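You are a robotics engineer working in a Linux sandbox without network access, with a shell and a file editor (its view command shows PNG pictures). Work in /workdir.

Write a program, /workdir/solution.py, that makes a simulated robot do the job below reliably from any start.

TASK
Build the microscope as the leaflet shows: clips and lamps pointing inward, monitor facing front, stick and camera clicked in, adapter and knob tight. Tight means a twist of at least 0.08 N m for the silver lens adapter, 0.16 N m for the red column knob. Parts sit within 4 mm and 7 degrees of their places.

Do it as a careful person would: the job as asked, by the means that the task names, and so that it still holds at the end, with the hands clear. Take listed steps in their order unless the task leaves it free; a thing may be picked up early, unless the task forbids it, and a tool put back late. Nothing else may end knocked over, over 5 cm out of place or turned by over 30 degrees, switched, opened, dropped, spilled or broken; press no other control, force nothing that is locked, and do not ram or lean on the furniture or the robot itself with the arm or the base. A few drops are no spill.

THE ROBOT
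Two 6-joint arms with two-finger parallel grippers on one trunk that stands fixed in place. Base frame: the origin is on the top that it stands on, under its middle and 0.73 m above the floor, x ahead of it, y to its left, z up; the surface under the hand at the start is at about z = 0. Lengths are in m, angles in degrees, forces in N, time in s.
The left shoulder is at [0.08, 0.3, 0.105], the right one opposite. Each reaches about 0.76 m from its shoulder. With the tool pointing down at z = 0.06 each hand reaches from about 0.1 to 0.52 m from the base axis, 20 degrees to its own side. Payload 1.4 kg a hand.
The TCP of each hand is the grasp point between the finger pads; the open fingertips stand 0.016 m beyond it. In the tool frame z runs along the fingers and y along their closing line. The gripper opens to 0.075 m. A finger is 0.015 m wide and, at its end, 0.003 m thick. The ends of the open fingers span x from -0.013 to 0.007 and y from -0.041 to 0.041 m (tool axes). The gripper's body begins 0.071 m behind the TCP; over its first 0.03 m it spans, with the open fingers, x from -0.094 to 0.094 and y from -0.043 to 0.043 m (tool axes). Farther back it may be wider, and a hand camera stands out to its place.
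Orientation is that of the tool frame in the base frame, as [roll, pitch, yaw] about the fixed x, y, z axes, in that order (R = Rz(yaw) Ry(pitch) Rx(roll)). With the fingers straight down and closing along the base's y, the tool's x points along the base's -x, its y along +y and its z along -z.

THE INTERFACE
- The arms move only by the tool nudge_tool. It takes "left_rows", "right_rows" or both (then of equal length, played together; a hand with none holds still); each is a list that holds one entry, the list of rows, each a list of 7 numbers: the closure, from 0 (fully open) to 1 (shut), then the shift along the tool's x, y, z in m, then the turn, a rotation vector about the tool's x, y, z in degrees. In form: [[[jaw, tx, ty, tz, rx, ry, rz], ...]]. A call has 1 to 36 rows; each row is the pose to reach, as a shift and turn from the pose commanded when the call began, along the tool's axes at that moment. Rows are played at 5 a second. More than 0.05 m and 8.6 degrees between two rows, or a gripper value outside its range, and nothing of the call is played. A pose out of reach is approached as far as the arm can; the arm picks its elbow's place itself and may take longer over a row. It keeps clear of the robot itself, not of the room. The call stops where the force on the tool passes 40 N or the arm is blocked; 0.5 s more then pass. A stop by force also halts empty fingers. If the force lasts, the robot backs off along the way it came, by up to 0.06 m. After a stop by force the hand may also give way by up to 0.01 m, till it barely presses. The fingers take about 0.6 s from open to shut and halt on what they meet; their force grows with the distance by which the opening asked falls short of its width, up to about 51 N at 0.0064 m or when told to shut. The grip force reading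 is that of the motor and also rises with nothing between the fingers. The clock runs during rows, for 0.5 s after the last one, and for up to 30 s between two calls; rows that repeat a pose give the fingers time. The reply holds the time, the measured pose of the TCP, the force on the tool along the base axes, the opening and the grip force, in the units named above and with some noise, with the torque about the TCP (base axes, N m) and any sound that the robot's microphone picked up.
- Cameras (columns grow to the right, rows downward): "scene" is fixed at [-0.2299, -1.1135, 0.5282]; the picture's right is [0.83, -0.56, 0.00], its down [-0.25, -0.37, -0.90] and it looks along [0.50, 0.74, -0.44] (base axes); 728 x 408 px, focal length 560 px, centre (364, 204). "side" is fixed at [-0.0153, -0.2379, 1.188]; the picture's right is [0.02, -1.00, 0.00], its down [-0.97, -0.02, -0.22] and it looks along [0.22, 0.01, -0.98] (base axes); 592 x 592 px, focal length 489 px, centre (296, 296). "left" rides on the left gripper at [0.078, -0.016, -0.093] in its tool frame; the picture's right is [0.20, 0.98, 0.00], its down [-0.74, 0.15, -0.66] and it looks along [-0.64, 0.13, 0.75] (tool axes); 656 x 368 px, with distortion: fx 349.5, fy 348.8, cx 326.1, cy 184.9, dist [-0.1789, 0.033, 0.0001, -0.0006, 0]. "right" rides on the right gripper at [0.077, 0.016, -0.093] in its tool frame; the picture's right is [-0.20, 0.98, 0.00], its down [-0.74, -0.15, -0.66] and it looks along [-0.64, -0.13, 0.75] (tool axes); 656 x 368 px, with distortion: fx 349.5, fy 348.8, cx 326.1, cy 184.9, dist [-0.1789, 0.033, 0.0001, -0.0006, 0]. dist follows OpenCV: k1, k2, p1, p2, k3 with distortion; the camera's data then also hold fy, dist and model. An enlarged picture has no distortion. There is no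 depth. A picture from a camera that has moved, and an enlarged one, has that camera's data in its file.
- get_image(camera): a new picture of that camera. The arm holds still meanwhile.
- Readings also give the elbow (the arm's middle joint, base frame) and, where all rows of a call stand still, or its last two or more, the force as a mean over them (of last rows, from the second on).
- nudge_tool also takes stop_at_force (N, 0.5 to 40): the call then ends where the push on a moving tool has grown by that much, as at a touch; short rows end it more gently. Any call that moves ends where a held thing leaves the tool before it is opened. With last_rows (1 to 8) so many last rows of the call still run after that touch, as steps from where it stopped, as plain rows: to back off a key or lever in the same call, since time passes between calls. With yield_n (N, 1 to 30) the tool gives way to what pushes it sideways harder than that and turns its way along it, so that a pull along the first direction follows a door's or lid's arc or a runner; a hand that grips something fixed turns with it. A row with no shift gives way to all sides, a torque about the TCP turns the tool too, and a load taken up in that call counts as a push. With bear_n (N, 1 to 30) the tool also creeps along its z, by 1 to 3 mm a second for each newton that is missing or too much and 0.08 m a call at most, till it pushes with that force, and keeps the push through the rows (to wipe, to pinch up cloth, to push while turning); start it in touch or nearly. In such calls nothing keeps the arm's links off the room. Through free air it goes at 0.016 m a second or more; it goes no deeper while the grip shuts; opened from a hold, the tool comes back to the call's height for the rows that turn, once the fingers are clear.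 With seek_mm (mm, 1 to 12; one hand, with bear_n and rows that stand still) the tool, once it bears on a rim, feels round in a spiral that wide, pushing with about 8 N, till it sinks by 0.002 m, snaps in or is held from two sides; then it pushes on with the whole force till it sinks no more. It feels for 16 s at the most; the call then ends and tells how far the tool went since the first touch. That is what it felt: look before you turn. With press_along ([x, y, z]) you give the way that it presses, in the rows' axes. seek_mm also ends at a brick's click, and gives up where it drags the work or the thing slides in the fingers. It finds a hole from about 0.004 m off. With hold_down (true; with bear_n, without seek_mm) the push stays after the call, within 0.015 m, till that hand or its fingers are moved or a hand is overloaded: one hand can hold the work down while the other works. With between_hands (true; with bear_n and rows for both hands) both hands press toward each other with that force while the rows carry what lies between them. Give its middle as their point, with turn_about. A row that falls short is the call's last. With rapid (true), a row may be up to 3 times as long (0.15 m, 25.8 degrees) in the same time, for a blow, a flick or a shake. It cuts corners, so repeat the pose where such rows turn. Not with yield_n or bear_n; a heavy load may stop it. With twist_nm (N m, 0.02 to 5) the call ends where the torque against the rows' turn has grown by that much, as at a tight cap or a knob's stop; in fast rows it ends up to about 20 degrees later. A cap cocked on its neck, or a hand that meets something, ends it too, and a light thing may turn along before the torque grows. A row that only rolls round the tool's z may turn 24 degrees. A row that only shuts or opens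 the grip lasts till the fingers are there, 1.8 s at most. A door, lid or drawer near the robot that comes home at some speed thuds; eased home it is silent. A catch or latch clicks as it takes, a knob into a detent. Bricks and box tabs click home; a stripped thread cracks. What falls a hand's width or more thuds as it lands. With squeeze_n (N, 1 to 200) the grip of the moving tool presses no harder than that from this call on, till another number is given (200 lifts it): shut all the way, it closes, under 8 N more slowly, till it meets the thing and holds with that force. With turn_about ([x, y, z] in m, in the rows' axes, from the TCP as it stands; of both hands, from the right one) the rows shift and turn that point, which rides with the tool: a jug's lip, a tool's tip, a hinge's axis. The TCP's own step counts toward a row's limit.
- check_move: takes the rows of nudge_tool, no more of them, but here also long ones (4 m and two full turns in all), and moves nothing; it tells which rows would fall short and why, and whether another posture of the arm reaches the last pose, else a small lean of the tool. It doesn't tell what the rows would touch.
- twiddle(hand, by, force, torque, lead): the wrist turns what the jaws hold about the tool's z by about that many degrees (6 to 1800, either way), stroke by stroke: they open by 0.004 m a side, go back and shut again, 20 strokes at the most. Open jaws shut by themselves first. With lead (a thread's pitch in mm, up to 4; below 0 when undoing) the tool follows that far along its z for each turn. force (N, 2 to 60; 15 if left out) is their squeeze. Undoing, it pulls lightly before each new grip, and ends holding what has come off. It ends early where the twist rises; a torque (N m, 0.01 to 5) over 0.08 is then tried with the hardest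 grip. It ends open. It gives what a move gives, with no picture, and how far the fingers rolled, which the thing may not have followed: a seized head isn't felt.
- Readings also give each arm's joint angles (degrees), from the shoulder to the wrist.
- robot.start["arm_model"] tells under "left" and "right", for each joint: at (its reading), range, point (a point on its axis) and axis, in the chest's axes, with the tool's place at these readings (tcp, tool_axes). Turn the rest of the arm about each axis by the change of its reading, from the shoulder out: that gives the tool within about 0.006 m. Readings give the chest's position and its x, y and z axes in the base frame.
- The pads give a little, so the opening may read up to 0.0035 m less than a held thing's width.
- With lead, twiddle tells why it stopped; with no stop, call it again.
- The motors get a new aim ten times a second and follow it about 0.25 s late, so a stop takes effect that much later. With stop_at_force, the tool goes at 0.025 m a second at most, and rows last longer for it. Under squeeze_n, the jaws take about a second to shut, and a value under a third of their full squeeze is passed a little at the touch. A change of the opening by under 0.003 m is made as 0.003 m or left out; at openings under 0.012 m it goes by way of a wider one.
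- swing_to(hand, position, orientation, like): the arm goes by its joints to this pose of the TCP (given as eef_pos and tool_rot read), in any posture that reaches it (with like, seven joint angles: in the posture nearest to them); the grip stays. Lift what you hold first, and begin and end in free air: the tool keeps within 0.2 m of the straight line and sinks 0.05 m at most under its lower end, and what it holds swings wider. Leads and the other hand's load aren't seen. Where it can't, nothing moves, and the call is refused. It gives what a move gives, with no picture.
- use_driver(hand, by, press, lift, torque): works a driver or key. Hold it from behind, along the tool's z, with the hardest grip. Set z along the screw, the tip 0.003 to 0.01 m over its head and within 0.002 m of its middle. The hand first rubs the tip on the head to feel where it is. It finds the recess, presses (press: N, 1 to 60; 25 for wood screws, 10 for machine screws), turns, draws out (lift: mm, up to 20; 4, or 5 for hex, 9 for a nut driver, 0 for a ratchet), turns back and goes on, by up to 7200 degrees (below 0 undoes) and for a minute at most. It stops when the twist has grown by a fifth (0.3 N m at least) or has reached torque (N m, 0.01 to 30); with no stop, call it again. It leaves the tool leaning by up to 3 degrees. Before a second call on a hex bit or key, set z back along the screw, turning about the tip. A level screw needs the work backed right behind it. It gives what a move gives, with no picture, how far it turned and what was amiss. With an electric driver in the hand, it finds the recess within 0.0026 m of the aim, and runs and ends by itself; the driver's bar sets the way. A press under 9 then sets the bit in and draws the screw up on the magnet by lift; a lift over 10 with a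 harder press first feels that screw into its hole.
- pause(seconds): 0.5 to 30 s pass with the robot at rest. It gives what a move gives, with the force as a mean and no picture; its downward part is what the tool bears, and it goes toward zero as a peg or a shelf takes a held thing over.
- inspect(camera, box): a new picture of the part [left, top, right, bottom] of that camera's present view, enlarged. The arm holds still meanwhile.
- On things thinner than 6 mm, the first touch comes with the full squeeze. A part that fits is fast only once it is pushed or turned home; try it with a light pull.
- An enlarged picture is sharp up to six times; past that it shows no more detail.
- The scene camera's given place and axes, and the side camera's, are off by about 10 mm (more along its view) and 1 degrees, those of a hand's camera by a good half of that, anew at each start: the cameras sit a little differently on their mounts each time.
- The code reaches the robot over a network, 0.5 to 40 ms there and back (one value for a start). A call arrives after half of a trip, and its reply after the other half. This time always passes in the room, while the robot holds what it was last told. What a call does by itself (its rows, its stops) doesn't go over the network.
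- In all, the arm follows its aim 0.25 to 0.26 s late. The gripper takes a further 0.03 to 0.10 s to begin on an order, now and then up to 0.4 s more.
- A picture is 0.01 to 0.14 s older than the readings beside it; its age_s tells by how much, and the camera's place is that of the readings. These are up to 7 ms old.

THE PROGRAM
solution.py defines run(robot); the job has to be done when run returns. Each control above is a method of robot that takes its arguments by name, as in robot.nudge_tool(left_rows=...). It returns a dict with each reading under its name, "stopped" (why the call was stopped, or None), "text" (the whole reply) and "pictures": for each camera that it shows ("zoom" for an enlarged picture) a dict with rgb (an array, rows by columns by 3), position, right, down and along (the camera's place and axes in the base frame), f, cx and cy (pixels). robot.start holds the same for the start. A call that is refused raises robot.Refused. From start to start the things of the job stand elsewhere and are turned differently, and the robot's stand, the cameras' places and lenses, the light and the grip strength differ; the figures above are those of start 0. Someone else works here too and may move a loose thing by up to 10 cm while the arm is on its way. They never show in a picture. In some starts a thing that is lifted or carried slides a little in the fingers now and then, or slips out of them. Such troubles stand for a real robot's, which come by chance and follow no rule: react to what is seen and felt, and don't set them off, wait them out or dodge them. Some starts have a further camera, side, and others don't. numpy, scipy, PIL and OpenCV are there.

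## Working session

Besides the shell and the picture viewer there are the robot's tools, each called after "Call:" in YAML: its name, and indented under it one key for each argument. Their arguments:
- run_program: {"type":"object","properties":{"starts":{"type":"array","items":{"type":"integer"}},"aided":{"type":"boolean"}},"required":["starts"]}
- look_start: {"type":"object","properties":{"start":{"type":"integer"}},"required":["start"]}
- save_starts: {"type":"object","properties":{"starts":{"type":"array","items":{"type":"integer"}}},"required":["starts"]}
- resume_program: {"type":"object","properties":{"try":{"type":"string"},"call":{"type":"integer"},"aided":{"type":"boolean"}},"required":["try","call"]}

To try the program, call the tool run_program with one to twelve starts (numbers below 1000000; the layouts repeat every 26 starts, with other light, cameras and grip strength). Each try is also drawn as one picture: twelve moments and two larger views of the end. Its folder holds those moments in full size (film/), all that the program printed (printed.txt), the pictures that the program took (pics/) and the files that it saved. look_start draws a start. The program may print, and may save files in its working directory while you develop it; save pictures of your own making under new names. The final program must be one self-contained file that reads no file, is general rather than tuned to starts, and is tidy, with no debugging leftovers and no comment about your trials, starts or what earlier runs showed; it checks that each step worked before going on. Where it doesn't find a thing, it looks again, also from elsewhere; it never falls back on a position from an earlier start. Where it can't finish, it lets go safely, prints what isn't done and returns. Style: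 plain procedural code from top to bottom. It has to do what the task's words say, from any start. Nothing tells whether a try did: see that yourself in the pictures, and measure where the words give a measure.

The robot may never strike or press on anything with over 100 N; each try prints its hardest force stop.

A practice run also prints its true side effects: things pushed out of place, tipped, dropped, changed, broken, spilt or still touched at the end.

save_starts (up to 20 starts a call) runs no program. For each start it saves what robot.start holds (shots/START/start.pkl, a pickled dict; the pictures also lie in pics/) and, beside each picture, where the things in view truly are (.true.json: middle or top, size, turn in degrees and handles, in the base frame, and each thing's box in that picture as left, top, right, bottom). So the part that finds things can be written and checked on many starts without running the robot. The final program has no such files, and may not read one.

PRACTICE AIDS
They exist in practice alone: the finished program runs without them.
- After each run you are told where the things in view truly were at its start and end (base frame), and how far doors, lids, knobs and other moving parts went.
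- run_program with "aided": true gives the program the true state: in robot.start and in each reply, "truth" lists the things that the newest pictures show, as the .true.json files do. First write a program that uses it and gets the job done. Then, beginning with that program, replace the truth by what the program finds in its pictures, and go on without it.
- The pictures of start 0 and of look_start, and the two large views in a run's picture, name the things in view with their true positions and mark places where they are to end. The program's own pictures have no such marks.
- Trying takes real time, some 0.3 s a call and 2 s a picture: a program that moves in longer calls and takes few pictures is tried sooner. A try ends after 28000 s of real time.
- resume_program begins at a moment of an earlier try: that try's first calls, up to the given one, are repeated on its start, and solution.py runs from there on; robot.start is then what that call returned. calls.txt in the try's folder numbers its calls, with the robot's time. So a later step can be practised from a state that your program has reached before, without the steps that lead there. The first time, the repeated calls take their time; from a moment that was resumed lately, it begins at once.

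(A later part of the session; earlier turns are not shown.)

```bash
cd /workdir; cat src/40_arm.py src/50_move.py
```

```text
# ---------------------------------------------------------------------------------------------------
# The arms: kinematics, the gap between read and true joints, and the room that they take up
# ---------------------------------------------------------------------------------------------------

SHOULDERS = {"left": np.array([0.06, 0.3, 0.105]), "right": np.array([0.06, -0.3, 0.105])}
AXES = np.array([(0, 0, 1), (0, 1, 0), (0, 1, 0), (0, 1, 0), (-1, 0, 0), (0, 0, -1)], float)
LINKS = np.array([(0, 0, 0), (0.02, 0, 0), (0, 0, 0.264), (0.245, 0, 0.06), (0, 0, -0.074), (0, 0, 0)])
FINGERS_DOWN = pose(turn=(0, np.pi, 0))
FLANGE = pose((-0.044, 0, -0.1662)) @ FINGERS_DOWN
LOWEST = DEG * np.array([-146, -86, -63, -176, -87, -117])
HIGHEST = DEG * np.array([146, 116, 83, -3, 87, 117])
MASSES = np.array([0, 1.4, 1.0, 0.45, 0.4, 0.75])
MASS_CENTRES = np.array([(0, 0, 0), (0, 0, 0.13), (0.12, 0, 0.05), (0, 0, -0.05), (0, 0, -0.01), (0, 0, -0.08)])
GIVE = DEG * np.array([0, 0.12, 0.05, 0.4, 0.5, 0.3])             # usual bend of each joint per N m
DEAD_BAND = DEG * np.array([0.17, 0.4, 0.38, 0.4, 0.3, 0.35])     # how far a joint trails its aim
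STIFFNESS = np.array([80, 80, 80, 10, 10, 10.0])                   # N m per radian
HOME = DEG * np.array([0, 25, -15, -10, 0, 0])                    # where the readings of the TCP are best
PARKED = {"left": DEG * np.array([70, -22, 8, -48, 0, 0]), "right": DEG * np.array([-70, -22, 8, -48, 0, 0])}
FULL_OPENING = 75.0


def frames(arm, joints):
    """The frames of the six links and of the tool."""
    T, out = arm.foot, []
    for i in range(6):
        T = T @ pose(LINKS[i], np.multiply.outer(joints[..., i], AXES[i]))
        out.append(T)
    return np.stack(out + [T @ FLANGE], -3)


def tool_pose(arm, joints):
    return frames(arm, joints)[..., 6, :, :]


def joints_for(arm, T):
    """The joints that give tool pose(s) T; NaN where they are out of reach."""
    x, y, z, tcp = np.moveaxis((inv(arm.foot) @ T)[..., :3, :], -1, 0)
    wrist = tcp - 0.1662 * z - 0.044 * x
    waist = np.arctan2(wrist[..., 1], wrist[..., 0])
    c, s = np.cos(waist), np.sin(waist)
    swing = -np.arcsin(np.clip(z[..., 1] * c - z[..., 0] * s, -1, 1))
    pitch = np.arctan2(-z[..., 0] * c - z[..., 1] * s, -z[..., 2])
    ahead = np.stack([np.cos(pitch) * c, np.cos(pitch) * s, -np.sin(pitch)], -1)
    roll = np.arctan2((y * ahead).sum(-1), -(x * ahead).sum(-1))
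    out = np.hypot(wrist[..., 0], wrist[..., 1]) - 0.02 + 0.074 * np.sin(pitch)
    up = wrist[..., 2] + 0.074 * np.cos(pitch)
    upper, fore, span = 0.264, np.hypot(0.245, 0.06), np.hypot(out, up)
    with np.errstate(invalid="ignore"):
        shoulder = np.arctan2(out, up) - np.arccos((upper ** 2 + span ** 2 - fore ** 2) / (2 * upper * span))
        elbow = np.arccos((span ** 2 - upper ** 2 - fore ** 2) / (2 * upper * fore)) - np.arctan2(0.245, 0.06)
    return np.stack([waist, shoulder, elbow, pitch - shoulder - elbow, swing, roll], -1)


def gravity_torques(arm, joints):
    F = frames(arm, joints)[..., :6, :, :]
    centres = (F[..., :3, :3] @ MASS_CENTRES[..., None])[..., 0] + F[..., :3, 3]
    moments = np.flip(np.cumsum(np.flip(centres * MASSES[:, None], -2), -2), -2)
    levers = moments - np.cumsum(MASSES[::-1])[::-1, None] * F[..., :3, 3]
    return (np.cross(levers, -9.81 * UP) * (F[..., :3, :3] @ AXES[..., None])[..., 0]).sum(-1)


def jacobian(arm, joints, point):
    """For each joint, how fast a point on the tool moves and turns with it."""
    F = frames(arm, joints)[..., :6, :, :]
    axes = (F[..., :3, :3] @ AXES[..., None])[..., 0]
    return np.concatenate([np.cross(axes, point - F[..., :3, 3]), axes], -1)


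def lean_for(arm, joints, point, force):
    """How far the aim has to lie beyond the joints to push with a force at a point."""
    return (jacobian(arm, joints, point)[..., :3] @ np.asarray(force)[..., None])[..., 0] / STIFFNESS


def present_lean(arm, reply):
    """How far the aim lies beyond the joints, going by the force and torque that the motors tell."""
    wrench = np.r_[reply[arm.hand + "_contact_force"], reply[arm.hand + "_wrist_torque"]]
    return -jacobian(arm, arm.joints, tool_pose(arm, arm.joints)[:3, 3]) @ wrench / STIFFNESS


def true_joints(arm, read):
    return read + arm.offsets + arm.give * gravity_torques(arm, read)


def read_joints(arm, true):
    return true - arm.offsets - arm.give * gravity_torques(arm, true - arm.offsets)


def joint_room(arm, joints):
    """Angle left to the nearest joint limit; negative out of reach."""
    read = joints - arm.offsets
    return np.nan_to_num(np.minimum(read - LOWEST, HIGHEST - read), nan=-1).min(-1)


def swing_is_safe(joints):
    """Whether the wrist is well ahead of the waist's axis, where a tool pose names one posture only."""
    upper, fore, hand = np.moveaxis(np.cumsum(joints[..., 1:4], -1), -1, 0)
    return 0.02 + 0.264 * np.sin(upper) + 0.245 * np.cos(fore) + 0.06 * np.sin(fore) - 0.074 * np.sin(hand) > 0.07


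@lru_cache(8)
def finger_shape(opening):
    """Both fingers and the rail as the hand's camera sees them, in the tool frame."""
    sections = [(15.6, 5.65, -7.3, 0, 2.87), (-11.5, 5.9, -29.6, 0.77, 7.55), (-47.5, 6, -62.2, 3.05, 22.4),
                (-70, 6, -96, 3.05, 24)]
    solids = [block(-94, 7, -43, 43, -90, -68, edges="")]
    for side in (1, -1):
        rims = [MM * np.array([(x, side * (opening / 2 + y), z) for x, y in
                               ((front, inner), (front, outer), (back, outer), (back, inner))])
                for z, front, back, inner, outer in sections]
        for a, b, edges in zip(rims, rims[1:], ([(1, 5), (3, 7), (0, 1), (0, 3)], [(1, 5), (3, 7)], [])):
            c = np.vstack([a, b])
            solids.append(solid(c, [(c[i], c[j]) for i, j in edges]))
    return shape(*solids, step=1 * MM)


@lru_cache(64)
def arm_balls(hand, opening):
    """Balls (link, x, y, z, radius) that wrap an arm, all but the last 5 mm of its fingers."""
    balls = [(1, 0, 0, z, 44) for z in (130, 175, 220, 264)] + [(2, x, 0, 60, 40) for x in range(35, 246, 35)]
    balls += [(3, 0, 0, 0, 46), (3, 62, 0, -20, 38), (3, 66, 0, -74, 50), (4, 0, 0, 8, 40)]
    balls += [(6, -44, 0, z, 36) for z in (-100, -120, -140, -160)] + [(6, -82, 0, -100, 24)]
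    balls += [(6, x, y, -80, 16) for x in (-86, -65, -44, -23, -3) for y in (-32, -11, 11, 32)]
    side = 1 if hand == "right" else -1
    balls += [(6, -15 + 96 * t, side * 17 * t, -120 + 20 * t, 12) for t in np.linspace(0.15, 0.85, 6)]
    balls += [(6, 81, side * 17, -101, 20)]
    for z, back, inner, outer in ((9.5, -12, 0, 4), (2, -19, 0.3, 5.2), (-6, -25, 0.6, 6.6), (-15, -33, 1, 9),
                                  (-25, -42, 1.6, 13), (-36, -53, 2.3, 18), (-48, -72, 3, 22.5), (-61, -96, 3, 24)):
        r = (outer - inner) / 2
        for x in np.linspace(6 - r, back + r, 2 + int((6 - back) / (8 + r))):
            balls += [(6, x, way * (opening / 2 + inner + r), z, r) for way in (1, -1)]
    return np.array(balls) * [1, MM, MM, MM, MM]


def placed_balls(arm, joints, opening, load=None):
    """Centres and radii of the balls round an arm, and round its load, at each row of joints."""
    balls = arm_balls(arm.hand, opening)
    if load:
        S = shape_of(load.name)
        skin = apply(load.pose, np.vstack([S.corners[::2], S.points[::8], S.inside[::3]]))
        balls = np.vstack([balls, np.c_[np.full(len(skin), 6), skin, np.zeros(len(skin))]])
    F = frames(arm, joints)
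    centres = [apply(F[..., link, :, :], balls[balls[:, 0] == link, 1:4]) for link in range(7)]
    return np.concatenate(centres, -2), balls[:, 4]


def other_arm(arm):
    return arm.job.arms["left" if arm.hand == "right" else "right"]


def own_clearance(arm, joints, opening):
    """How far the hand is from the distance that the robot keeps to its feet and to its upper arm."""
    guards = MM * np.array([(86, 20 if arm.hand == "right" else -20, -105, 82)] + [
        (x, side * (opening / 2 + y), z, keep) for side in (1, -1)
        for x, y, z, keep in ((3, 2, 7, 71), (-29, 11, -23, 93), (-6, 27, -49, 90))])
    F = frames(arm.stated, read_joints(arm, joints))
    centres = apply(F[..., 6, :, :], guards[:, :3])
    feet = [(centres - shoulder, -0.085, 0, 0) for shoulder in SHOULDERS.values()]
    return np.min([np.linalg.norm(p - np.clip(p[..., 2:], low, high) * UP, axis=-1) - guards[:, 3] + slimmer
                   for p, low, high, slimmer in feet + [(apply(inv(F[..., 1, :, :]), centres), 0, 0.264, 0.022)]], (0, -1))


def clearance(arm, joints, opening, places, load=None, enough=0.02, beside=None):
    """Free distance round the arm at each row of joints, up to enough. The other arm is at beside, or else parked."""
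    if joints.size > 2400:
        return np.concatenate([clearance(arm, half, opening, places, load, enough, beside) for half in np.array_split(joints, 2)])
    centres, radii = placed_balls(arm, joints.reshape(-1, 6), opening, load)
    free = np.full(len(centres), enough)
    low, high = (centres - radii[:, None]).min(1) - enough, (centres + radii[:, None]).max(1) + enough

    def keep_off(box, distance):
        rows = np.flatnonzero(((high > box[0]) & (low < box[1])).all(1))
        inside = (np.abs(centres[rows] - box.mean(0)) < np.ptp(box, axis=0) / 2 + radii[:, None] + enough).all(2)
        row, ball = np.nonzero(inside)
        if len(row):
            np.minimum.at(free, rows[row], distance(centres[rows[row], ball]) - radii[ball])

    for name, T in places.items():
        S = shape_of(name)
        for solids in [S.solids] if S.visible else [[s] for s in S.solids]:
            corners = apply(T, np.vstack([s.corners for s in solids]))
            keep_off(np.array([corners.min(0), corners.max(0)]), lambda p: distances(apply(inv(T), p), solids))
    other = other_arm(arm)
    theirs, sizes = placed_balls(other, PARKED[other.hand] if beside is None else beside, other.opening)
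    keep_off(np.array([theirs.min(0) - 0.05, theirs.max(0) + 0.05]), lambda p: (cdist(p, theirs) - sizes).min(1))
    return np.minimum(free.reshape(joints.shape[:-1]), own_clearance(arm, joints, opening))


# ---------------------------------------------------------------------------------------------------
# Moving
# ---------------------------------------------------------------------------------------------------

CRUISING_HEIGHT = 0.11                                            # over the tallest loose part


def read_pose(reply, hand):
    turn = Rotation.from_euler("xyz", reply[hand + "_tool_rot"], degrees=True)
    return pose(reply[hand + "_eef_pos"], turn.as_rotvec())


def take_readings(job, reply):
    for arm in job.arms.values():
        arm.read = joints_for(arm.stated, read_pose(reply, arm.hand))
        arm.joints = true_joints(arm, arm.read)
        arm.opening = reply[arm.hand + "_opening"] / MM


def tool(arm):
    return tool_pose(arm, arm.joints)


def send(arm, rows, **options):
    reply = arm.job.robot.nudge_tool(**{arm.hand + "_rows": [np.array(rows).tolist()]}, **options)
    take_readings(arm.job, reply)
    heard = str(reply.get("heard"))
    arm.job.snaps += len(re.findall("snap|click", heard)) - heard.count("pop")
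    return reply


def play(arm, path, lean=0, **options):
    """Plays rows of true joints. Each joint's aim is led by its dead band in the way that it moves, and by lean."""
    lead, last, aims = np.clip(arm.aim - arm.read, -DEAD_BAND, DEAD_BAND), arm.read, [arm.aim]
    for joints, extra in zip(read_joints(arm, np.array(path)), np.broadcast_to(lean, np.shape(path))):
        lead, last = np.clip(lead + 4 * (joints - last), -DEAD_BAND, DEAD_BAND), joints
        aims += list(joint_line(arm, aims[-1], np.clip(joints + lead + extra, LOWEST, HIGHEST), 0.04))
    for first in range(1, len(aims), 36):
        steps = to_vector(inv(tool_pose(arm.stated, arm.aim)) @ tool_pose(arm.stated, np.array(aims[first:first + 36])))
        reply = send(arm, [[1 - arm.jaw / FULL_OPENING, *step[:3], *step[3:] / DEG] for step in steps], **options)
        if reply["stopped"] or "out of reach" in reply["text"]:
            arm.aim = arm.read if reply["stopped"] else arm.read + present_lean(arm, reply)
            break
        arm.aim = aims[first + len(steps) - 1]
    return reply


def play_freely(arm, path):
    """Plays rows that should touch nothing. There the aim can be no farther off than the joints' friction explains."""
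    if play(arm, path)["stopped"]:
        raise Trouble("the arm was stopped on its way")
    arm.aim = arm.read + np.clip(arm.aim - arm.read, -1.5 * DEAD_BAND, 1.5 * DEAD_BAND)


def set_jaw(arm, opening, **options):
    """Moves the fingers alone."""
    if opening == arm.jaw and not options:
        return
    arm.jaw = float(np.clip(opening, 0, FULL_OPENING))
    row = [1 - arm.jaw / FULL_OPENING, 0, 0, 0, 0, 0, 0]
    send(arm, [row] * 3, **options)


def joint_line(arm, start, goal, step=0.03):
    """Rows from start to goal, straight in the joints."""
    T = tool_pose(arm, np.linspace(start, goal, 9))
    moves = to_vector(inv(T[:-1]) @ T[1:])
    longest = max(np.linalg.norm(moves[:, :3], axis=1).max() / step, np.linalg.norm(moves[:, 3:], axis=1).max() / (3.5 * step))
    return np.linspace(start, goal, 2 + int(8 * longest))[1:]


def nearest_joints(arm, T, start):
    """The joints within the limits that come nearest to a tool pose; the tool leans sooner than it leaves its place."""
    low, high = LOWEST + arm.offsets + DEG, HIGHEST + arm.offsets - DEG
    return least_squares(lambda joints: to_vector(inv(T) @ tool_pose(arm, joints)) * (1, 1, 1, 0.02, 0.02, 0.02) / MM,
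                         np.clip(start, low, high), bounds=(low, high), max_nfev=15).x


def straight_line(arm, goal, step=0.01):
    """Rows that take the tool straight to a pose, or as near as the joints allow."""
    start = tool(arm)
    move = to_vector(inv(start) @ goal)
    count = 1 + int(max(np.linalg.norm(move[:3]) / step, np.linalg.norm(move[3:]) / (5 * step)))
    path = [arm.joints]
    for T in start @ from_vector(np.linspace(0 * move, move, count + 1)[1:]):
        joints = joints_for(arm, T)
        path.append(joints if joint_room(arm, joints) > 0 else nearest_joints(arm, T, path[-1]))
    return np.array(path[1:])


def glide(arm, goal, step=0.01, within=None):
    """Goes straight to a pose and, given a tolerance in mm, corrects until the tool is that near."""
    for _ in range(7):
        play_freely(arm, straight_line(arm, goal, step))
        miss = to_vector(inv(tool(arm)) @ goal)
        if not within or np.linalg.norm(miss * [1, 1, 1, 0.06, 0.06, 0.06]) < within * MM:
            return
    if np.linalg.norm(miss[:3]) > 6 * MM:
        raise Trouble("the hand does not get to its place")


def obstacles(arm):
    return {name: T for name, T in arm.job.places.items() if not (arm.load and name == arm.load.name)}


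def room_at(arm, joints):
    return clearance(arm, joints, arm.opening, obstacles(arm), arm.load, beside=other_arm(arm).joints)


def route(arm, goal, widening=0.03):
    """Corners of a free way to the goal's joints, well over the table, found by growing a tree from either end."""
    if not np.isfinite(goal).all():
        raise Trouble("a pose is out of reach")
    rng, ends = arm.job.rng, np.array([arm.joints, goal])
    at_ends = room_at(arm, ends)

    def free(a, b):
        path = joint_line(arm, a, b, 0.012)
        from_ends = np.linalg.norm(path[:, None] - ends, axis=-1)
        wanted = np.minimum(0.015, (at_ends - 1.5 * MM + widening * from_ends).min(1))
        return (room_at(arm, path) > wanted).all()

    def above(end):
        centres, radii = placed_balls(arm, end, arm.opening, arm.load)
        missing = CRUISING_HEIGHT - (centres[:, 2] - radii).min()
        higher = nearest_joints(arm, raised(tool_pose(arm, end), missing), end) if missing > 0.01 else end
        return [end, higher] if missing > 0.01 and swing_is_safe(higher) and free(end, higher) else [end]

    leaving, arriving = above(ends[0]), above(ends[1])[::-1]
    if free(leaving[-1], arriving[0]):
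        return leaving[1:] + arriving
    trees = [[leaving[-1:]], [arriving[:1]]]
    for trial in range(600):
        mine, theirs = trees[trial % 2], trees[1 - trial % 2]
        branch = mine[rng.integers(len(mine))]
        pull = rng.uniform() * (theirs[0][0] - branch[-1]) * rng.integers(2)
        corner = branch[-1] + pull + 0.6 * rng.uniform(0.25, 1) ** 2 * (rng.normal(size=6) * 0.6 - [0, 0.5, 0.5, 0, 0, 0])
        corner = np.clip(corner, LOWEST + arm.offsets + 3 * DEG, HIGHEST + arm.offsets - 3 * DEG)
        if swing_is_safe(corner) and free(branch[-1], corner):
            mine.append(branch + [corner])
            for other in sorted(theirs, key=lambda b: np.linalg.norm(b[-1] - corner))[:2]:
                if free(corner, other[-1]):
                    way = (mine[-1] + other[::-1])[::1 if trial % 2 == 0 else -1]
                    for i in range(len(way) - 2, 0, -1):
                        if free(way[i - 1], way[i + 1]):
                            del way[i]
                    return leaving[1:] + way[1:-1] + arriving
    if widening < 0.005:
        raise Trouble("no free way was found")
    return route(arm, goal, widening / 3)


def travel(arm, goal):
    corners = [arm.joints] + route(arm, goal)
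    play_freely(arm, np.vstack([joint_line(arm, a, b) for a, b in zip(corners, corners[1:])] + [goal]))


def rise(arm, height=0.3):
    play_freely(arm, straight_line(arm, raised(tool(arm), max(0, height - tool(arm)[2, 3])), 0.015))
```

```bash
cd /workdir; cat src/70_look.py
```

```text
# ---------------------------------------------------------------------------------------------------
# Looking: pictures, calibration and the search for the parts
# ---------------------------------------------------------------------------------------------------

def picture_pose(picture):
    axes = np.array([picture["right"], picture["down"], picture["along"]]).T
    return pose(picture["position"], Rotation.from_matrix(axes).as_rotvec())


def camera_pose(arm, joints):
    return tool_pose(arm, joints) @ arm.mount


def view_from(arm, joints):
    """What is known of a hand camera's picture before it is taken."""
    camera, lens = camera_pose(arm, joints), arm.lens
    balls = {either: placed_balls(either, joints if either is arm else either.joints, either.opening)
             for either in (arm, other_arm(arm))}
    own, theirs = (np.c_[apply(inv(camera), centres), radii] for centres, radii in balls.values())
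    theirs = theirs[(np.abs(theirs[:, :2]) - theirs[:, 2:3] < 2 * theirs[:, 3:]).all(1)]
    return Record(arm=arm, pose=camera, f=lens["f"], centre=np.array([lens["cx"], lens["cy"]]), table=arm.table,
                  size=np.array(lens["rgb"].shape[1::-1]), fingers=finger_shape(round(arm.opening, 1)),
                  other_arm=theirs, robot=np.vstack([own, theirs]))


def photograph(arm, points):
    """An enlarged picture from the hand's camera that takes in the points."""
    pic, (k1, k2) = view_from(arm, arm.joints), arm.lens["dist"][:2]
    C = apply(inv(pic.pose), points)
    xy = np.clip(C[:, :2] / np.maximum(C[:, 2:], 0.02), -1.2, 1.2)
    r2 = (xy ** 2).sum(1, keepdims=True)
    pixels = xy * (1 + k1 * r2 + k2 * r2 ** 2) * pic.f + pic.centre
    low, high = np.clip(pixels.min(0) - 10, 0, pic.size), np.clip(pixels.max(0) + 10, 0, pic.size)
    half = np.maximum((high - low) / 2, pic.size / 10)
    middle = np.clip((low + high) / 2, half, pic.size - half)
    box = np.r_[middle - half, middle + half].round().astype(int).tolist()
    zoom = arm.job.robot.inspect(camera=arm.hand, box=box)["pictures"]["zoom"]
    pic.soft = cv2.GaussianBlur(np.asarray(zoom["rgb"], np.float32), (0, 0), 0.7)
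    pic.f, pic.centre, pic.size = zoom["f"], np.array([zoom["cx"], zoom["cy"]]) - 0.5, np.array(pic.soft.shape[1::-1])
    pic.read = joints_for(arm.stated, picture_pose(zoom) @ inv(arm.stated.mount))
    pic.pose = camera_pose(arm, true_joints(arm, pic.read))
    return pic


@lru_cache(32)
def open_view(pic):
    """Where the picture shows something other than the robot."""
    mask = np.ones(pic.size[::-1], np.uint8)
    for centre, radius in zip(pic.robot[:, :3], pic.robot[:, 3] + 2 * MM):
        if centre[2] > 2.5 * radius and np.abs(centre[:2]).max() < 1.5 * centre[2]:
            cv2.circle(mask, project(pic, centre).astype(int).tolist(), int(radius * pic.f / centre[2]), 0, -1)
    return mask


def news_in(pic):
    """How far each pixel shows something other than the known things in their own colours."""
    solids = [(apply(inv(pic.pose) @ T, s.corners), s.colour)
              for name, T in pic.arm.job.places.items() for s in shape_of(name).solids if s.colour]
    known = np.zeros(pic.size[::-1], np.float32)
    for corners, colour in sorted(solids, key=lambda s: pic.pose[2, :3] @ s[0].mean(0)):
        if corners[:, 2].min() > 0.02:
            mask = cv2.fillConvexPoly(np.zeros(known.shape, np.uint8), cv2.convexHull(project(pic, corners).astype(np.int32)), 1)
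            known = np.where(mask, colour_map(pic, colour), known) if mask.any() else known
    return np.clip(2 - 2 * known, 0, 1)


def occluders(pic, name, T):
    """The fingers and the known things that may hide a thing at T, the latter set low to spare edges that rest on them."""
    job = pic.arm.job
    places = job.places | {part: T @ place for part, place in job.contents.get(name, {}).items()}
    if pic.arm.load:
        places[pic.arm.load.name] = pic.pose @ inv(pic.arm.mount) @ pic.arm.load.pose
    target = project(pic, apply(inv(pic.pose) @ T, shape_of(name).corners))
    things = [(pic.fingers, inv(pic.arm.mount), 0.7 * MM)]
    for other, place in places.items():
        S, seen = shape_of(other), inv(pic.pose) @ place
        pixels = project(pic, apply(seen, S.corners))
        if other != name and S.visible and (pixels.min(0) < target.max(0)).all() and (pixels.max(0) > target.min(0)).all():
            things.append((S, inv(pic.pose) @ raised(place, -2 * MM), 0.5 * MM))
    return things


def measure(pic, name, guess, cover):
    """The pose of a thing near a guess, the share of its edges met, and the information gained."""
    T, score, info = fit(pic, shape_of(name), inv(pic.pose) @ guess, cover, occluders(pic, name, guess), pic.arm.job.rng)
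    return pic.pose @ T, score, info


def find_tongue(pic, name, hub):
    """A clip's pose, turned about its hub to where the edges tell most about that turn; None if no turn stands out."""
    poses, scores, infos = map(np.array, zip(*[measure(pic, name, T, spread(0.7, (0.3, 0.3, 6))) for T in hub @ YAWS]))
    merit = scores * infos[:, 5, 5]
    best = poses[merit.argmax()]
    return best if merit.max() > 2.5 * merit[np.abs(yaw_of(inv(best) @ poses)) > 20].max() else None


def viewpoints(arm, target, near, far):
    """Safe joints from which the camera sees a point from above, clear of the fingers and of the arm."""
    low, high = (0, 0.1, 0, near, 10 * DEG, -0.3), (2 * np.pi, 58 * DEG, 2 * np.pi, far, 16 * DEG, 0.3)
    around, slant, roll, distance, up, aside = arm.job.rng.uniform(low, high, (12000, 6)).T
    camera = (pose(target, np.outer(around, UP)) @ pose(turn=np.outer(slant, (0, 1, 0)))
              @ pose(np.outer(distance, UP), np.outer(roll, UP)) @ FINGERS_DOWN @ pose(turn=np.c_[-up, aside, 0 * up]))
    joints = joints_for(arm, camera @ inv(arm.mount))
    joints = joints[joint_room(arm, joints) > 5 * DEG]
    joints = joints[swing_is_safe(joints)][:700]
    if len(joints):
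        joints = joints[room_at(arm, joints) > 0.019]
        centres, radii = placed_balls(arm, joints, arm.opening)
        sight = np.linspace(camera_pose(arm, joints)[:, :3, 3], target, 12, axis=1)[:, 2:]
        gaps = np.linalg.norm(centres[:, None, :15] - sight[:, :, None], axis=-1) - radii[:15]
        joints = joints[gaps.min((1, 2)) > 0.03]
    return joints


def clear_view(arm, names):
    """Joints from which the camera sees much of all these things, and the share of the worst seen one's edges."""
    places = arm.job.places

    def share(joints, name):
        view = view_from(arm, joints)
        points, _ = visible_edges(view, shape_of(name), inv(view.pose) @ places[name], occluders(view, name, places[name]))
        return len(points) / len(outline(shape_of(name), (inv(places[name]) @ view.pose)[:3, 3])[0])

    options = viewpoints(arm, apply(places[names[0]], shape_of(names[0]).corners).mean(0), 0.15, 0.32)[:30]
    return max(((joints, min(share(joints, name) for name in names)) for joints in options),
               key=lambda option: option[1], default=(None, 0))


def park(arm):
    if np.abs(arm.joints - PARKED[arm.hand]).max() > 5 * DEG:
        travel(arm, PARKED[arm.hand])


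def make_room(arm):
    park(other_arm(arm))


def views_of(job, target, half, count):
    """Wide pictures of a square of the table, from different sides."""
    by_reach = sorted(job.arms.values(), key=lambda a: abs(np.linalg.norm(target - SHOULDERS[a.hand]) - 0.33))
    for arm, far in zip(by_reach * 2, (0.48, 0.48, 0.7, 0.7)):
        make_room(arm)
        options = viewpoints(arm, target, 0.3, far)
        if len(options) > 5:
            break
    else:
        return []
    set_jaw(arm, 0)
    ways = camera_pose(arm, options)[:, :3, 3] - target
    ways /= np.linalg.norm(ways, axis=1, keepdims=True)
    merit, pics = ways[:, 2].copy(), []
    for _ in range(count):
        best = np.argmax(merit - 0.05 * np.abs(options - arm.joints).max(1))
        travel(arm, options[best])
        pics.append(photograph(arm, target + half * np.array([(1, 1, 0), (1, -1, 0), (-1, 1, 0), (-1, -1, 0)])))
        pics[-1].news = news_in(pics[-1])
        merit -= np.maximum(0, 0.6 - np.linalg.norm(ways - ways[best], axis=1))
    return pics


def find_mount(arm):
    """Finds how the camera really sits, from its own view of the fingers, and the table's colour in it."""
    for target in ((0.35, 0.1, 0), (0.3, 0.0, 0), (0.4, 0.2, 0)):
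        target = np.array(target) * (1, np.sign(SHOULDERS[arm.hand][1]), 1)
        options = viewpoints(arm, target, 0.35, 0.55)
        travel(arm, options[np.abs(options - arm.joints).max(1).argmin()])
        set_jaw(arm, 60)
        pic = photograph(arm, apply(camera_pose(arm, arm.joints), [(-0.8, -0.55, 1), (0.8, 0.5, 1)]))
        T, score, _ = fit(pic, pic.fingers, inv(arm.stated.mount), spread(6, 0.4), [], arm.job.rng)
        colours = np.log(pic.soft[::4, ::4].reshape(-1, 3) + 4)
        colours = colours[colours.mean(1) > np.percentile(colours.mean(1), 35)]
        green = colours @ (-0.5, 1, -0.5)
        arm.table = np.exp(np.median(colours[green > np.percentile(green, 60)], 0)) - 4
        if score > 0.55:
            arm.mount = arm.seen_mount = inv(T)
            return
    raise Trouble(f"the {arm.hand} camera does not see its fingers")


def calibrate(job):
    """Fits the joints' offsets and give, the cameras' mounts, the arms' feet and the base's place to all views of it."""
    sizes = np.r_[DEG * np.array([0.6, 0.9, 0.9, 3, 3, 3, 0, 0.06, 0.07, 0.2, 0.3, 0.2]), [0.7 * MM] * 3, [0.25 * DEG] * 3,
                  [10 * MM] * 3, 0.3 * DEG, 0.6 * DEG, 0]
    start = job.places["base"]

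    def misfit(x):
        job.places["base"], out = start @ at(20 * x[0], 20 * x[1], 0, 2 * x[2]), [0.01 * x[:3], x[3:]]
        for arm, v in zip(job.arms.values(), x[3:].reshape(2, -1) * sizes):
            arm.offsets, arm.give, arm.mount = v[:6], GIVE + v[6:12], from_vector(v[12:18]) @ arm.seen_mount
            arm.foot = arm.stated.foot @ from_vector(v[18:])
            gap = tool_pose(arm, true_joints(arm, HOME)) - tool_pose(arm.stated, HOME)
            out.append(gap[:3, 3] / (2 * MM, 2 * MM, 4 * MM))
            if arm.sightings:
                read, seen, weight = map(np.array, zip(*arm.sightings))
                error = to_vector(inv(camera_pose(arm, true_joints(arm, read)) @ seen) @ job.places["base"])
                out.append((weight @ error[..., None]).ravel())
        return np.concatenate(out)

    job.calibration = least_squares(misfit, np.r_[0, 0, 0, job.calibration[3:]], loss="soft_l1", f_scale=2, max_nfev=12).x
    misfit(job.calibration)
    for arm in job.arms.values():
        arm.joints, job.places[arm.hand + " foot"] = true_joints(arm, arm.read), arm.foot


def note_sighting(pic, T, info):
    seen = inv(pic.pose) @ T
    cover = 4 * inv(info + inv(spread(30, 10))) + spread(0.3, 0.12, inv(seen) @ inv(pic.arm.mount)) + spread(0.3, 0.05)
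    pic.arm.sightings.append((pic.read, seen, np.linalg.cholesky(inv(cover)).T))
    calibrate(pic.arm.job)


CELL, RIM = 3 * MM, 50                                            # a map's cell, and the cells of its border


def map_axes(middle, half):
    return [m + CELL * np.arange(-int(h / CELL) - RIM, int(h / CELL) + RIM) for m, h in zip(middle, half)]


@lru_cache(64)
def colour_layer(pics, middle, half, colour, level):
    """A map of how well a level plane over the table suits a colour in all pictures."""
    xs, ys = map_axes(middle, half)
    grid = np.stack(np.broadcast_arrays(xs[:, None], ys, 0.012 * level + 0.003), -1)
    total, weight = 0, np.float32(0.2)
    for pic in pics:
        pixels = project(pic, apply(inv(pic.pose), grid)).astype(np.float32)
        seen = cv2.remap(open_view(pic), pixels, None, cv2.INTER_NEAREST)
        total += seen * cv2.remap(colour_map(pic, colour) * pic.news, pixels, None, cv2.INTER_LINEAR)
        weight += seen
    return total / weight


def likely_poses(pics, name, middle, half, yaws, rest=np.eye(4)):
    """The best places on the table for a thing, by its colours in all pictures and by other colours around it."""
    xs, ys = map_axes(middle, half)
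    S = shape_of(name)
    corners, inside = apply(rest, S.corners), apply(rest, S.inside)
    angles = np.arange(24) * np.pi / 12
    ways = np.c_[np.cos(angles), np.sin(angles), 0 * angles]
    body = inside.mean(0) * (1, 1, 0)
    halo = body + ways * (((corners - body) @ ways.T).max(0) + 4 * MM)[:, None]
    probes = [(inside, S.colours, 1 / len(inside)), (halo, ["any"] * len(halo), -1 / len(halo))]
    for part, place in pics[0].arm.job.contents.get(name, {}).items():
        probes.append((apply(place, shape_of(part).inside), shape_of(part).colours, 0.15 / len(shape_of(part).inside)))
    merit = np.zeros((len(yaws), len(xs) - 2 * RIM, len(ys) - 2 * RIM), np.float32)
    for plane, yaw in zip(merit, yaws):
        for points, colours, weight in probes:
            for (x, y, z), colour in zip(apply(at(yaw=yaw), points), colours):
                i, j = np.clip([RIM + round(x / CELL), RIM + round(y / CELL)], 0, 2 * RIM)
                layer = colour_layer(tuple(pics), tuple(middle), half, colour, int(max(z, 0) / 0.012))
                plane += weight * layer[i:i + plane.shape[0], j:j + plane.shape[1]]
    found = []
    while len(found) < 40 and merit.max() > 0.15:
        k, i, j = np.unravel_index(merit.argmax(), merit.shape)
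        found.append((pose((xs[i + RIM], ys[j + RIM], 0), yaws[k] * DEG * UP) @ rest, float(merit[k, i, j])))
        alike = np.abs((np.array(yaws) - yaws[k] + 180) % 360 - 180) < 100
        merit[alike, max(0, i - 6):i + 7, max(0, j - 6):j + 7] = -1
    return found


def find_base(job):
    """Looks along the table until the base is seen, then calibrates each arm on it from many postures."""
    for x, y in ((0.3, -0.22), (0.3, 0.05), (0.3, 0.25), (0.3, -0.4), (0.3, -0.1)) * 2:
        for pic in views_of(job, np.array([x, y, 0]), 0.22, 1):
            guesses = likely_poses([pic], "base", (x, y), (0.12, 0.2), range(-20, 21, 5))[:2]
            fits = [measure(pic, "base", T, spread((8, 8, 12), (2.5, 2.5, 4))) for T, _ in guesses]
            T, score, info = max(fits, key=lambda f: f[1], default=(None, 0, None))
            if score > 0.45:
                job.places["base"] = pose(T[:3, 3] * (1, 1, 0), to_vector(T)[5] * UP)
                note_sighting(pic, T, info)
        if "base" in job.places:
            break
    else:
        raise Trouble("the base was not found")
    del job.places["anything"]
    for arm in (pic.arm, *[other for other in job.arms.values() if other is not pic.arm]):
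        make_room(arm)
        set_jaw(arm, 0)
        base = job.places["surroundings"] = job.places["loose parts"] = job.places["base"]
        options = viewpoints(arm, apply(base, [(0.01, 0, 0.04)])[0], 0.24, 0.44)
        apart = np.minimum(np.linalg.norm(options - arm.joints, axis=1), 1)
        for count in range(min(14, len(options))):
            best = np.argmax(apart - 0.25 * np.abs(options - arm.joints).max(1))
            distance = np.linalg.norm(options - options[best], axis=1)
            apart = distance if count == 0 else np.minimum(apart, distance)
            travel(arm, options[best])
            base, doubt = job.places["base"], max(0.25, 0.7 ** len(arm.sightings))
            pic = photograph(arm, apply(base, 1.1 * SHAPES["base"].corners))
            T, score, info = measure(pic, "base", base, spread(14 * doubt, 3 * doubt, inv(base) @ pic.pose))
            if score > 0.45:
                note_sighting(pic, T, info)
        if len(arm.sightings) < 6:
            raise Trouble(f"the {arm.hand} arm could not be calibrated")
    job.places["surroundings"] = job.places["loose parts"] = job.places["base"]


def centre_of(name, T):
    return apply(T, shape_of(name).inside).mean(0)


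def floor_under(name, T):
    return apply(T, shape_of(name).corners)[:, 2].min()


def is_flat(name, T):
    """Whether a thing lies on the table with one of its axes upright."""
    return np.abs(T[2, :3]).max() > 0.97 and floor_under(name, T) < 4 * MM


def has_fallen(job, name):
    T = job.places[name]
    return not (holder_round(job, name) or (T[2, 2] > 0.999 and is_flat(name, T)))


def can_rest(job, name, T):
    """Whether a thing at T keeps out of all that is known, and lies flat on the table or else touches something."""
    inside = apply(T, shape_of(name).inside)
    gap = min(distances(apply(inv(place), inside), shape_of(other).solids).min() for other, place in job.places.items()
              if other not in ("table", "loose parts", "surroundings"))
    return gap > -3 * MM and (is_flat(name, T) or gap < 12 * MM)


def tumbles(name):
    """The poses, apart from their yaw, in which a part may lie or lean on the table or on something low."""
    for axis, angle, floor in product(np.eye(3)[:2], range(0, 360, 30), (0, 0.02, 0.035)):
        turn = pose(turn=angle * DEG * axis)
        if (angle % 180 or axis[0]) and (turn[2, 2] > -0.1 or not PARTS[kind_of(name)].reversible):
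            yield pose(np.r_[-centre_of(name, turn)[:2], floor - floor_under(name, turn)]) @ turn


def showing(pics, name, T):
    """The three pictures that show a thing best."""
    shown = []
    for pic in pics:
        points = apply(inv(pic.pose) @ T, shape_of(name).corners)
        share = np.mean(in_frame(pic, points) * sample(pic, open_view(pic), points))
        shown.append(share ** 4 * pic.f / abs(points[:, 2].mean()) if share > 0.6 else 0)
    return [pics[i] for i in np.argsort(shown)[:-4:-1] if shown[i]]


def confirm(pics, name, guess, lean):
    """Fits a thing, which may lean by some degrees, in the pictures that show it best.

    Gives its mean pose and the mean share of edges met."""
    def fits_round(T, slack, turn):
        axes = inv(T) @ pose(centre_of(name, T))
        cover = spread(slack * np.array([6, 6, 1.5 + 0.5 * lean]), (0.5 + slack * lean, 0.5 + slack * lean, turn), axes)
        return [measure(pic, name, T, cover) for pic in showing(pics, name, guess)]

    T, score, _ = max(fits_round(guess, 1, 12), key=lambda f: f[1], default=(guess, 0, None))
    if score < 0.3:
        return T, score / 2
    for slack in (0.4, 0.2) if lean else (0.4,):
        fits = fits_round(T, slack, 2)
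        scores = np.array([f[1] for f in fits]) + 1e-3
        T = T @ from_vector(np.average([to_vector(inv(T) @ f[0]) for f in fits], 0, scores ** 4))
    return T, scores.mean()


def candidates(job, pics, name, middle, half, fallen):
    """Poses at which a loose thing may be, each with the share of its edges met and the merit of its colours."""
    turn = PARTS[kind_of(name)].turn
    yaws = yaw_of(YAWS) if fallen else yaw_of(job.places["base"]) + np.arange(-turn / 2, turn / 2 + (not turn), 7.5)
    guesses = [guess for rest in (tumbles(name) if fallen else [np.eye(4)])
               for guess in likely_poses(pics, name, middle, half, yaws, rest)]
    guesses = (guess for guess in sorted(guesses, key=lambda g: -g[1]) if can_rest(job, name, guess[0]))
    guesses = list(islice(guesses, 40 if fallen else 10))
    return [(*confirm(pics, name, T, 12 * fallen), merit) for T, merit in guesses if merit > guesses[0][1] - 0.25]


def spot(job, pics, name, middle, half, wanted, looks=0, fallen=False):
    """Looks for a loose thing in pictures of a part of the table, and notes its place. Tells whether it was found.

    Until a place has met the wanted share of edges in two pictures, it takes some closer looks at the likeliest ones."""
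    looked = []
    while True:
        fits = candidates(job, pics, name, middle, half, fallen)
        T, score, _ = max(fits, key=lambda f: f[1] + 0.5 * f[2], default=(None, 0, 0))
        if score > wanted and len(showing(pics, name, T)) > 1:
            break
        centres = [centre_of(name, T) for T, _, _ in sorted(fits, key=lambda f: -0.5 * f[1] - f[2])]
        centres = [centre for centre in centres if all(np.linalg.norm(centre - other) > 0.04 for other in looked)]
        if not centres or len(looked) == looks:
            return False
        looked.append(centres[0])
        pics += views_of(job, centres[0], 0.09, 2)
    if kind_of(name) == "clip":
        turned = (find_tongue(pic, name, T) for pic in showing(pics, name, T))
        T = next((place for place in turned if place is not None), T)
    job.places |= {name: T} | {part: T @ place for part, place in job.contents.get(name, {}).items()}
    return True


def survey(job):
    """Finds all loose things on the table round the base, the plain ones before the doubtful ones."""
    base, pics = job.places["base"], []
    for shift, wanted in ((0, 0.44), (0.04, 0.37), (-0.04, 0.3)):
        for y, x in ((0.34, -0.07), (0.34, 0.16), (0.15, 0.16), (0.15, -0.07), (-0.22, -0.07), (-0.22, 0.16),
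                     (-0.44, 0.16), (-0.44, -0.07)):
            pics += views_of(job, apply(base, [(x + shift, y + shift, 0)])[0], 0.135, 2)
        for looks, name in product((0, 3), LOOSE):
            if name not in job.places:
                spot(job, pics, name, base[:2, 3] + (0.04, -0.06), (0.28, 0.5), wanted + 0.04 * (not looks), looks)
        if all(name in job.places for name in LOOSE):
            del job.places["loose parts"]
            return
    raise Trouble("not found: " + ", ".join(name for name in LOOSE if name not in job.places))


def holder_round(job, name):
    """The wooden holder that a part stands in, if any."""
    return next((holder for holder, parts in job.contents.items() if name in parts), None)


def spot_at_seat(job, name, last, wanted):
    """Looks whether a part that was last over its seat has dropped onto it, and notes its place if so."""
    step = LEAFLET[len(job.done)]
    seat = job.places[step.parent] @ step.seat
    if kind_of(name) != step.kind or np.linalg.norm((last - seat)[:2, 3]) > 0.02:
        return False
    seat = min(seat @ symmetries(name), key=lambda T: np.linalg.norm(T - last))
    pics = views_of(job, centre_of(name, raised(seat, step.depth / 2)), 0.12, 3)
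    fits = [confirm(pics, name, raised(seat, height), 4) for height in np.linspace(0, step.depth, 2 + int(step.depth / 0.008))]
    T, score = max(fits, key=lambda f: f[1])
    if score > wanted:
        job.places[name] = T
    return score > wanted


def find_again(job, name):
    """Looks for a thing round its last place, and then farther afield, standing or fallen over."""
    name = holder_round(job, name) or name
    lost = {thing: job.places.pop(thing) for thing in (name, *job.contents.get(name, ()))}
    last, pics, wanted = centre_of(name, lost[name]) * (1, 1, 0), [], 0.46 - 0.02 * job.failures
    job.places["loose parts"] = job.places["base"]
    try:
        if spot_at_seat(job, name, lost[name], wanted):
            return
        for half, shifts in ((0.13, [(0, 0)]), (0.25, product((-0.1, 0.1), repeat=2))):
            for shift in shifts:
                pics += views_of(job, last + (*shift, 0), 0.15, 3)
            for looks, fallen in ((1, False), (2, name not in job.contents)):
                if pics and spot(job, pics, name, last[:2], (half, half), wanted, looks, fallen):
                    return
        raise Trouble(f"the {name} was not found again")
    finally:
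        job.places = lost | job.places
        del job.places["loose parts"]


def begin(robot):
    job = Record(robot=robot, rng=np.random.default_rng(0), arms={}, calibration=np.zeros(51), done=[], missing=[],
                 contents={holder: dict(parts) for holder, parts in CONTENTS.items()}, snaps=0, failures=0,
                 places={name: np.eye(4) for name in ("table", "mast", "anything")})
    for hand in SHOULDERS:
        lens = robot.start["pictures"][hand]
        mount = inv(read_pose(robot.start, hand)) @ picture_pose(lens)
        stated = Record(foot=pose(SHOULDERS[hand]), mount=mount)
        job.arms[hand] = Record(job=job, hand=hand, lens=lens, stated=stated, foot=stated.foot, seen_mount=mount,
                                mount=mount, offsets=np.zeros(6), give=GIVE, sightings=[], table=np.full(3, 128.0),
                                jaw=FULL_OPENING, load=None)
    take_readings(job, robot.start)
    for arm in job.arms.values():
        arm.aim, job.places[arm.hand + " foot"] = arm.read, arm.foot
    return job
```

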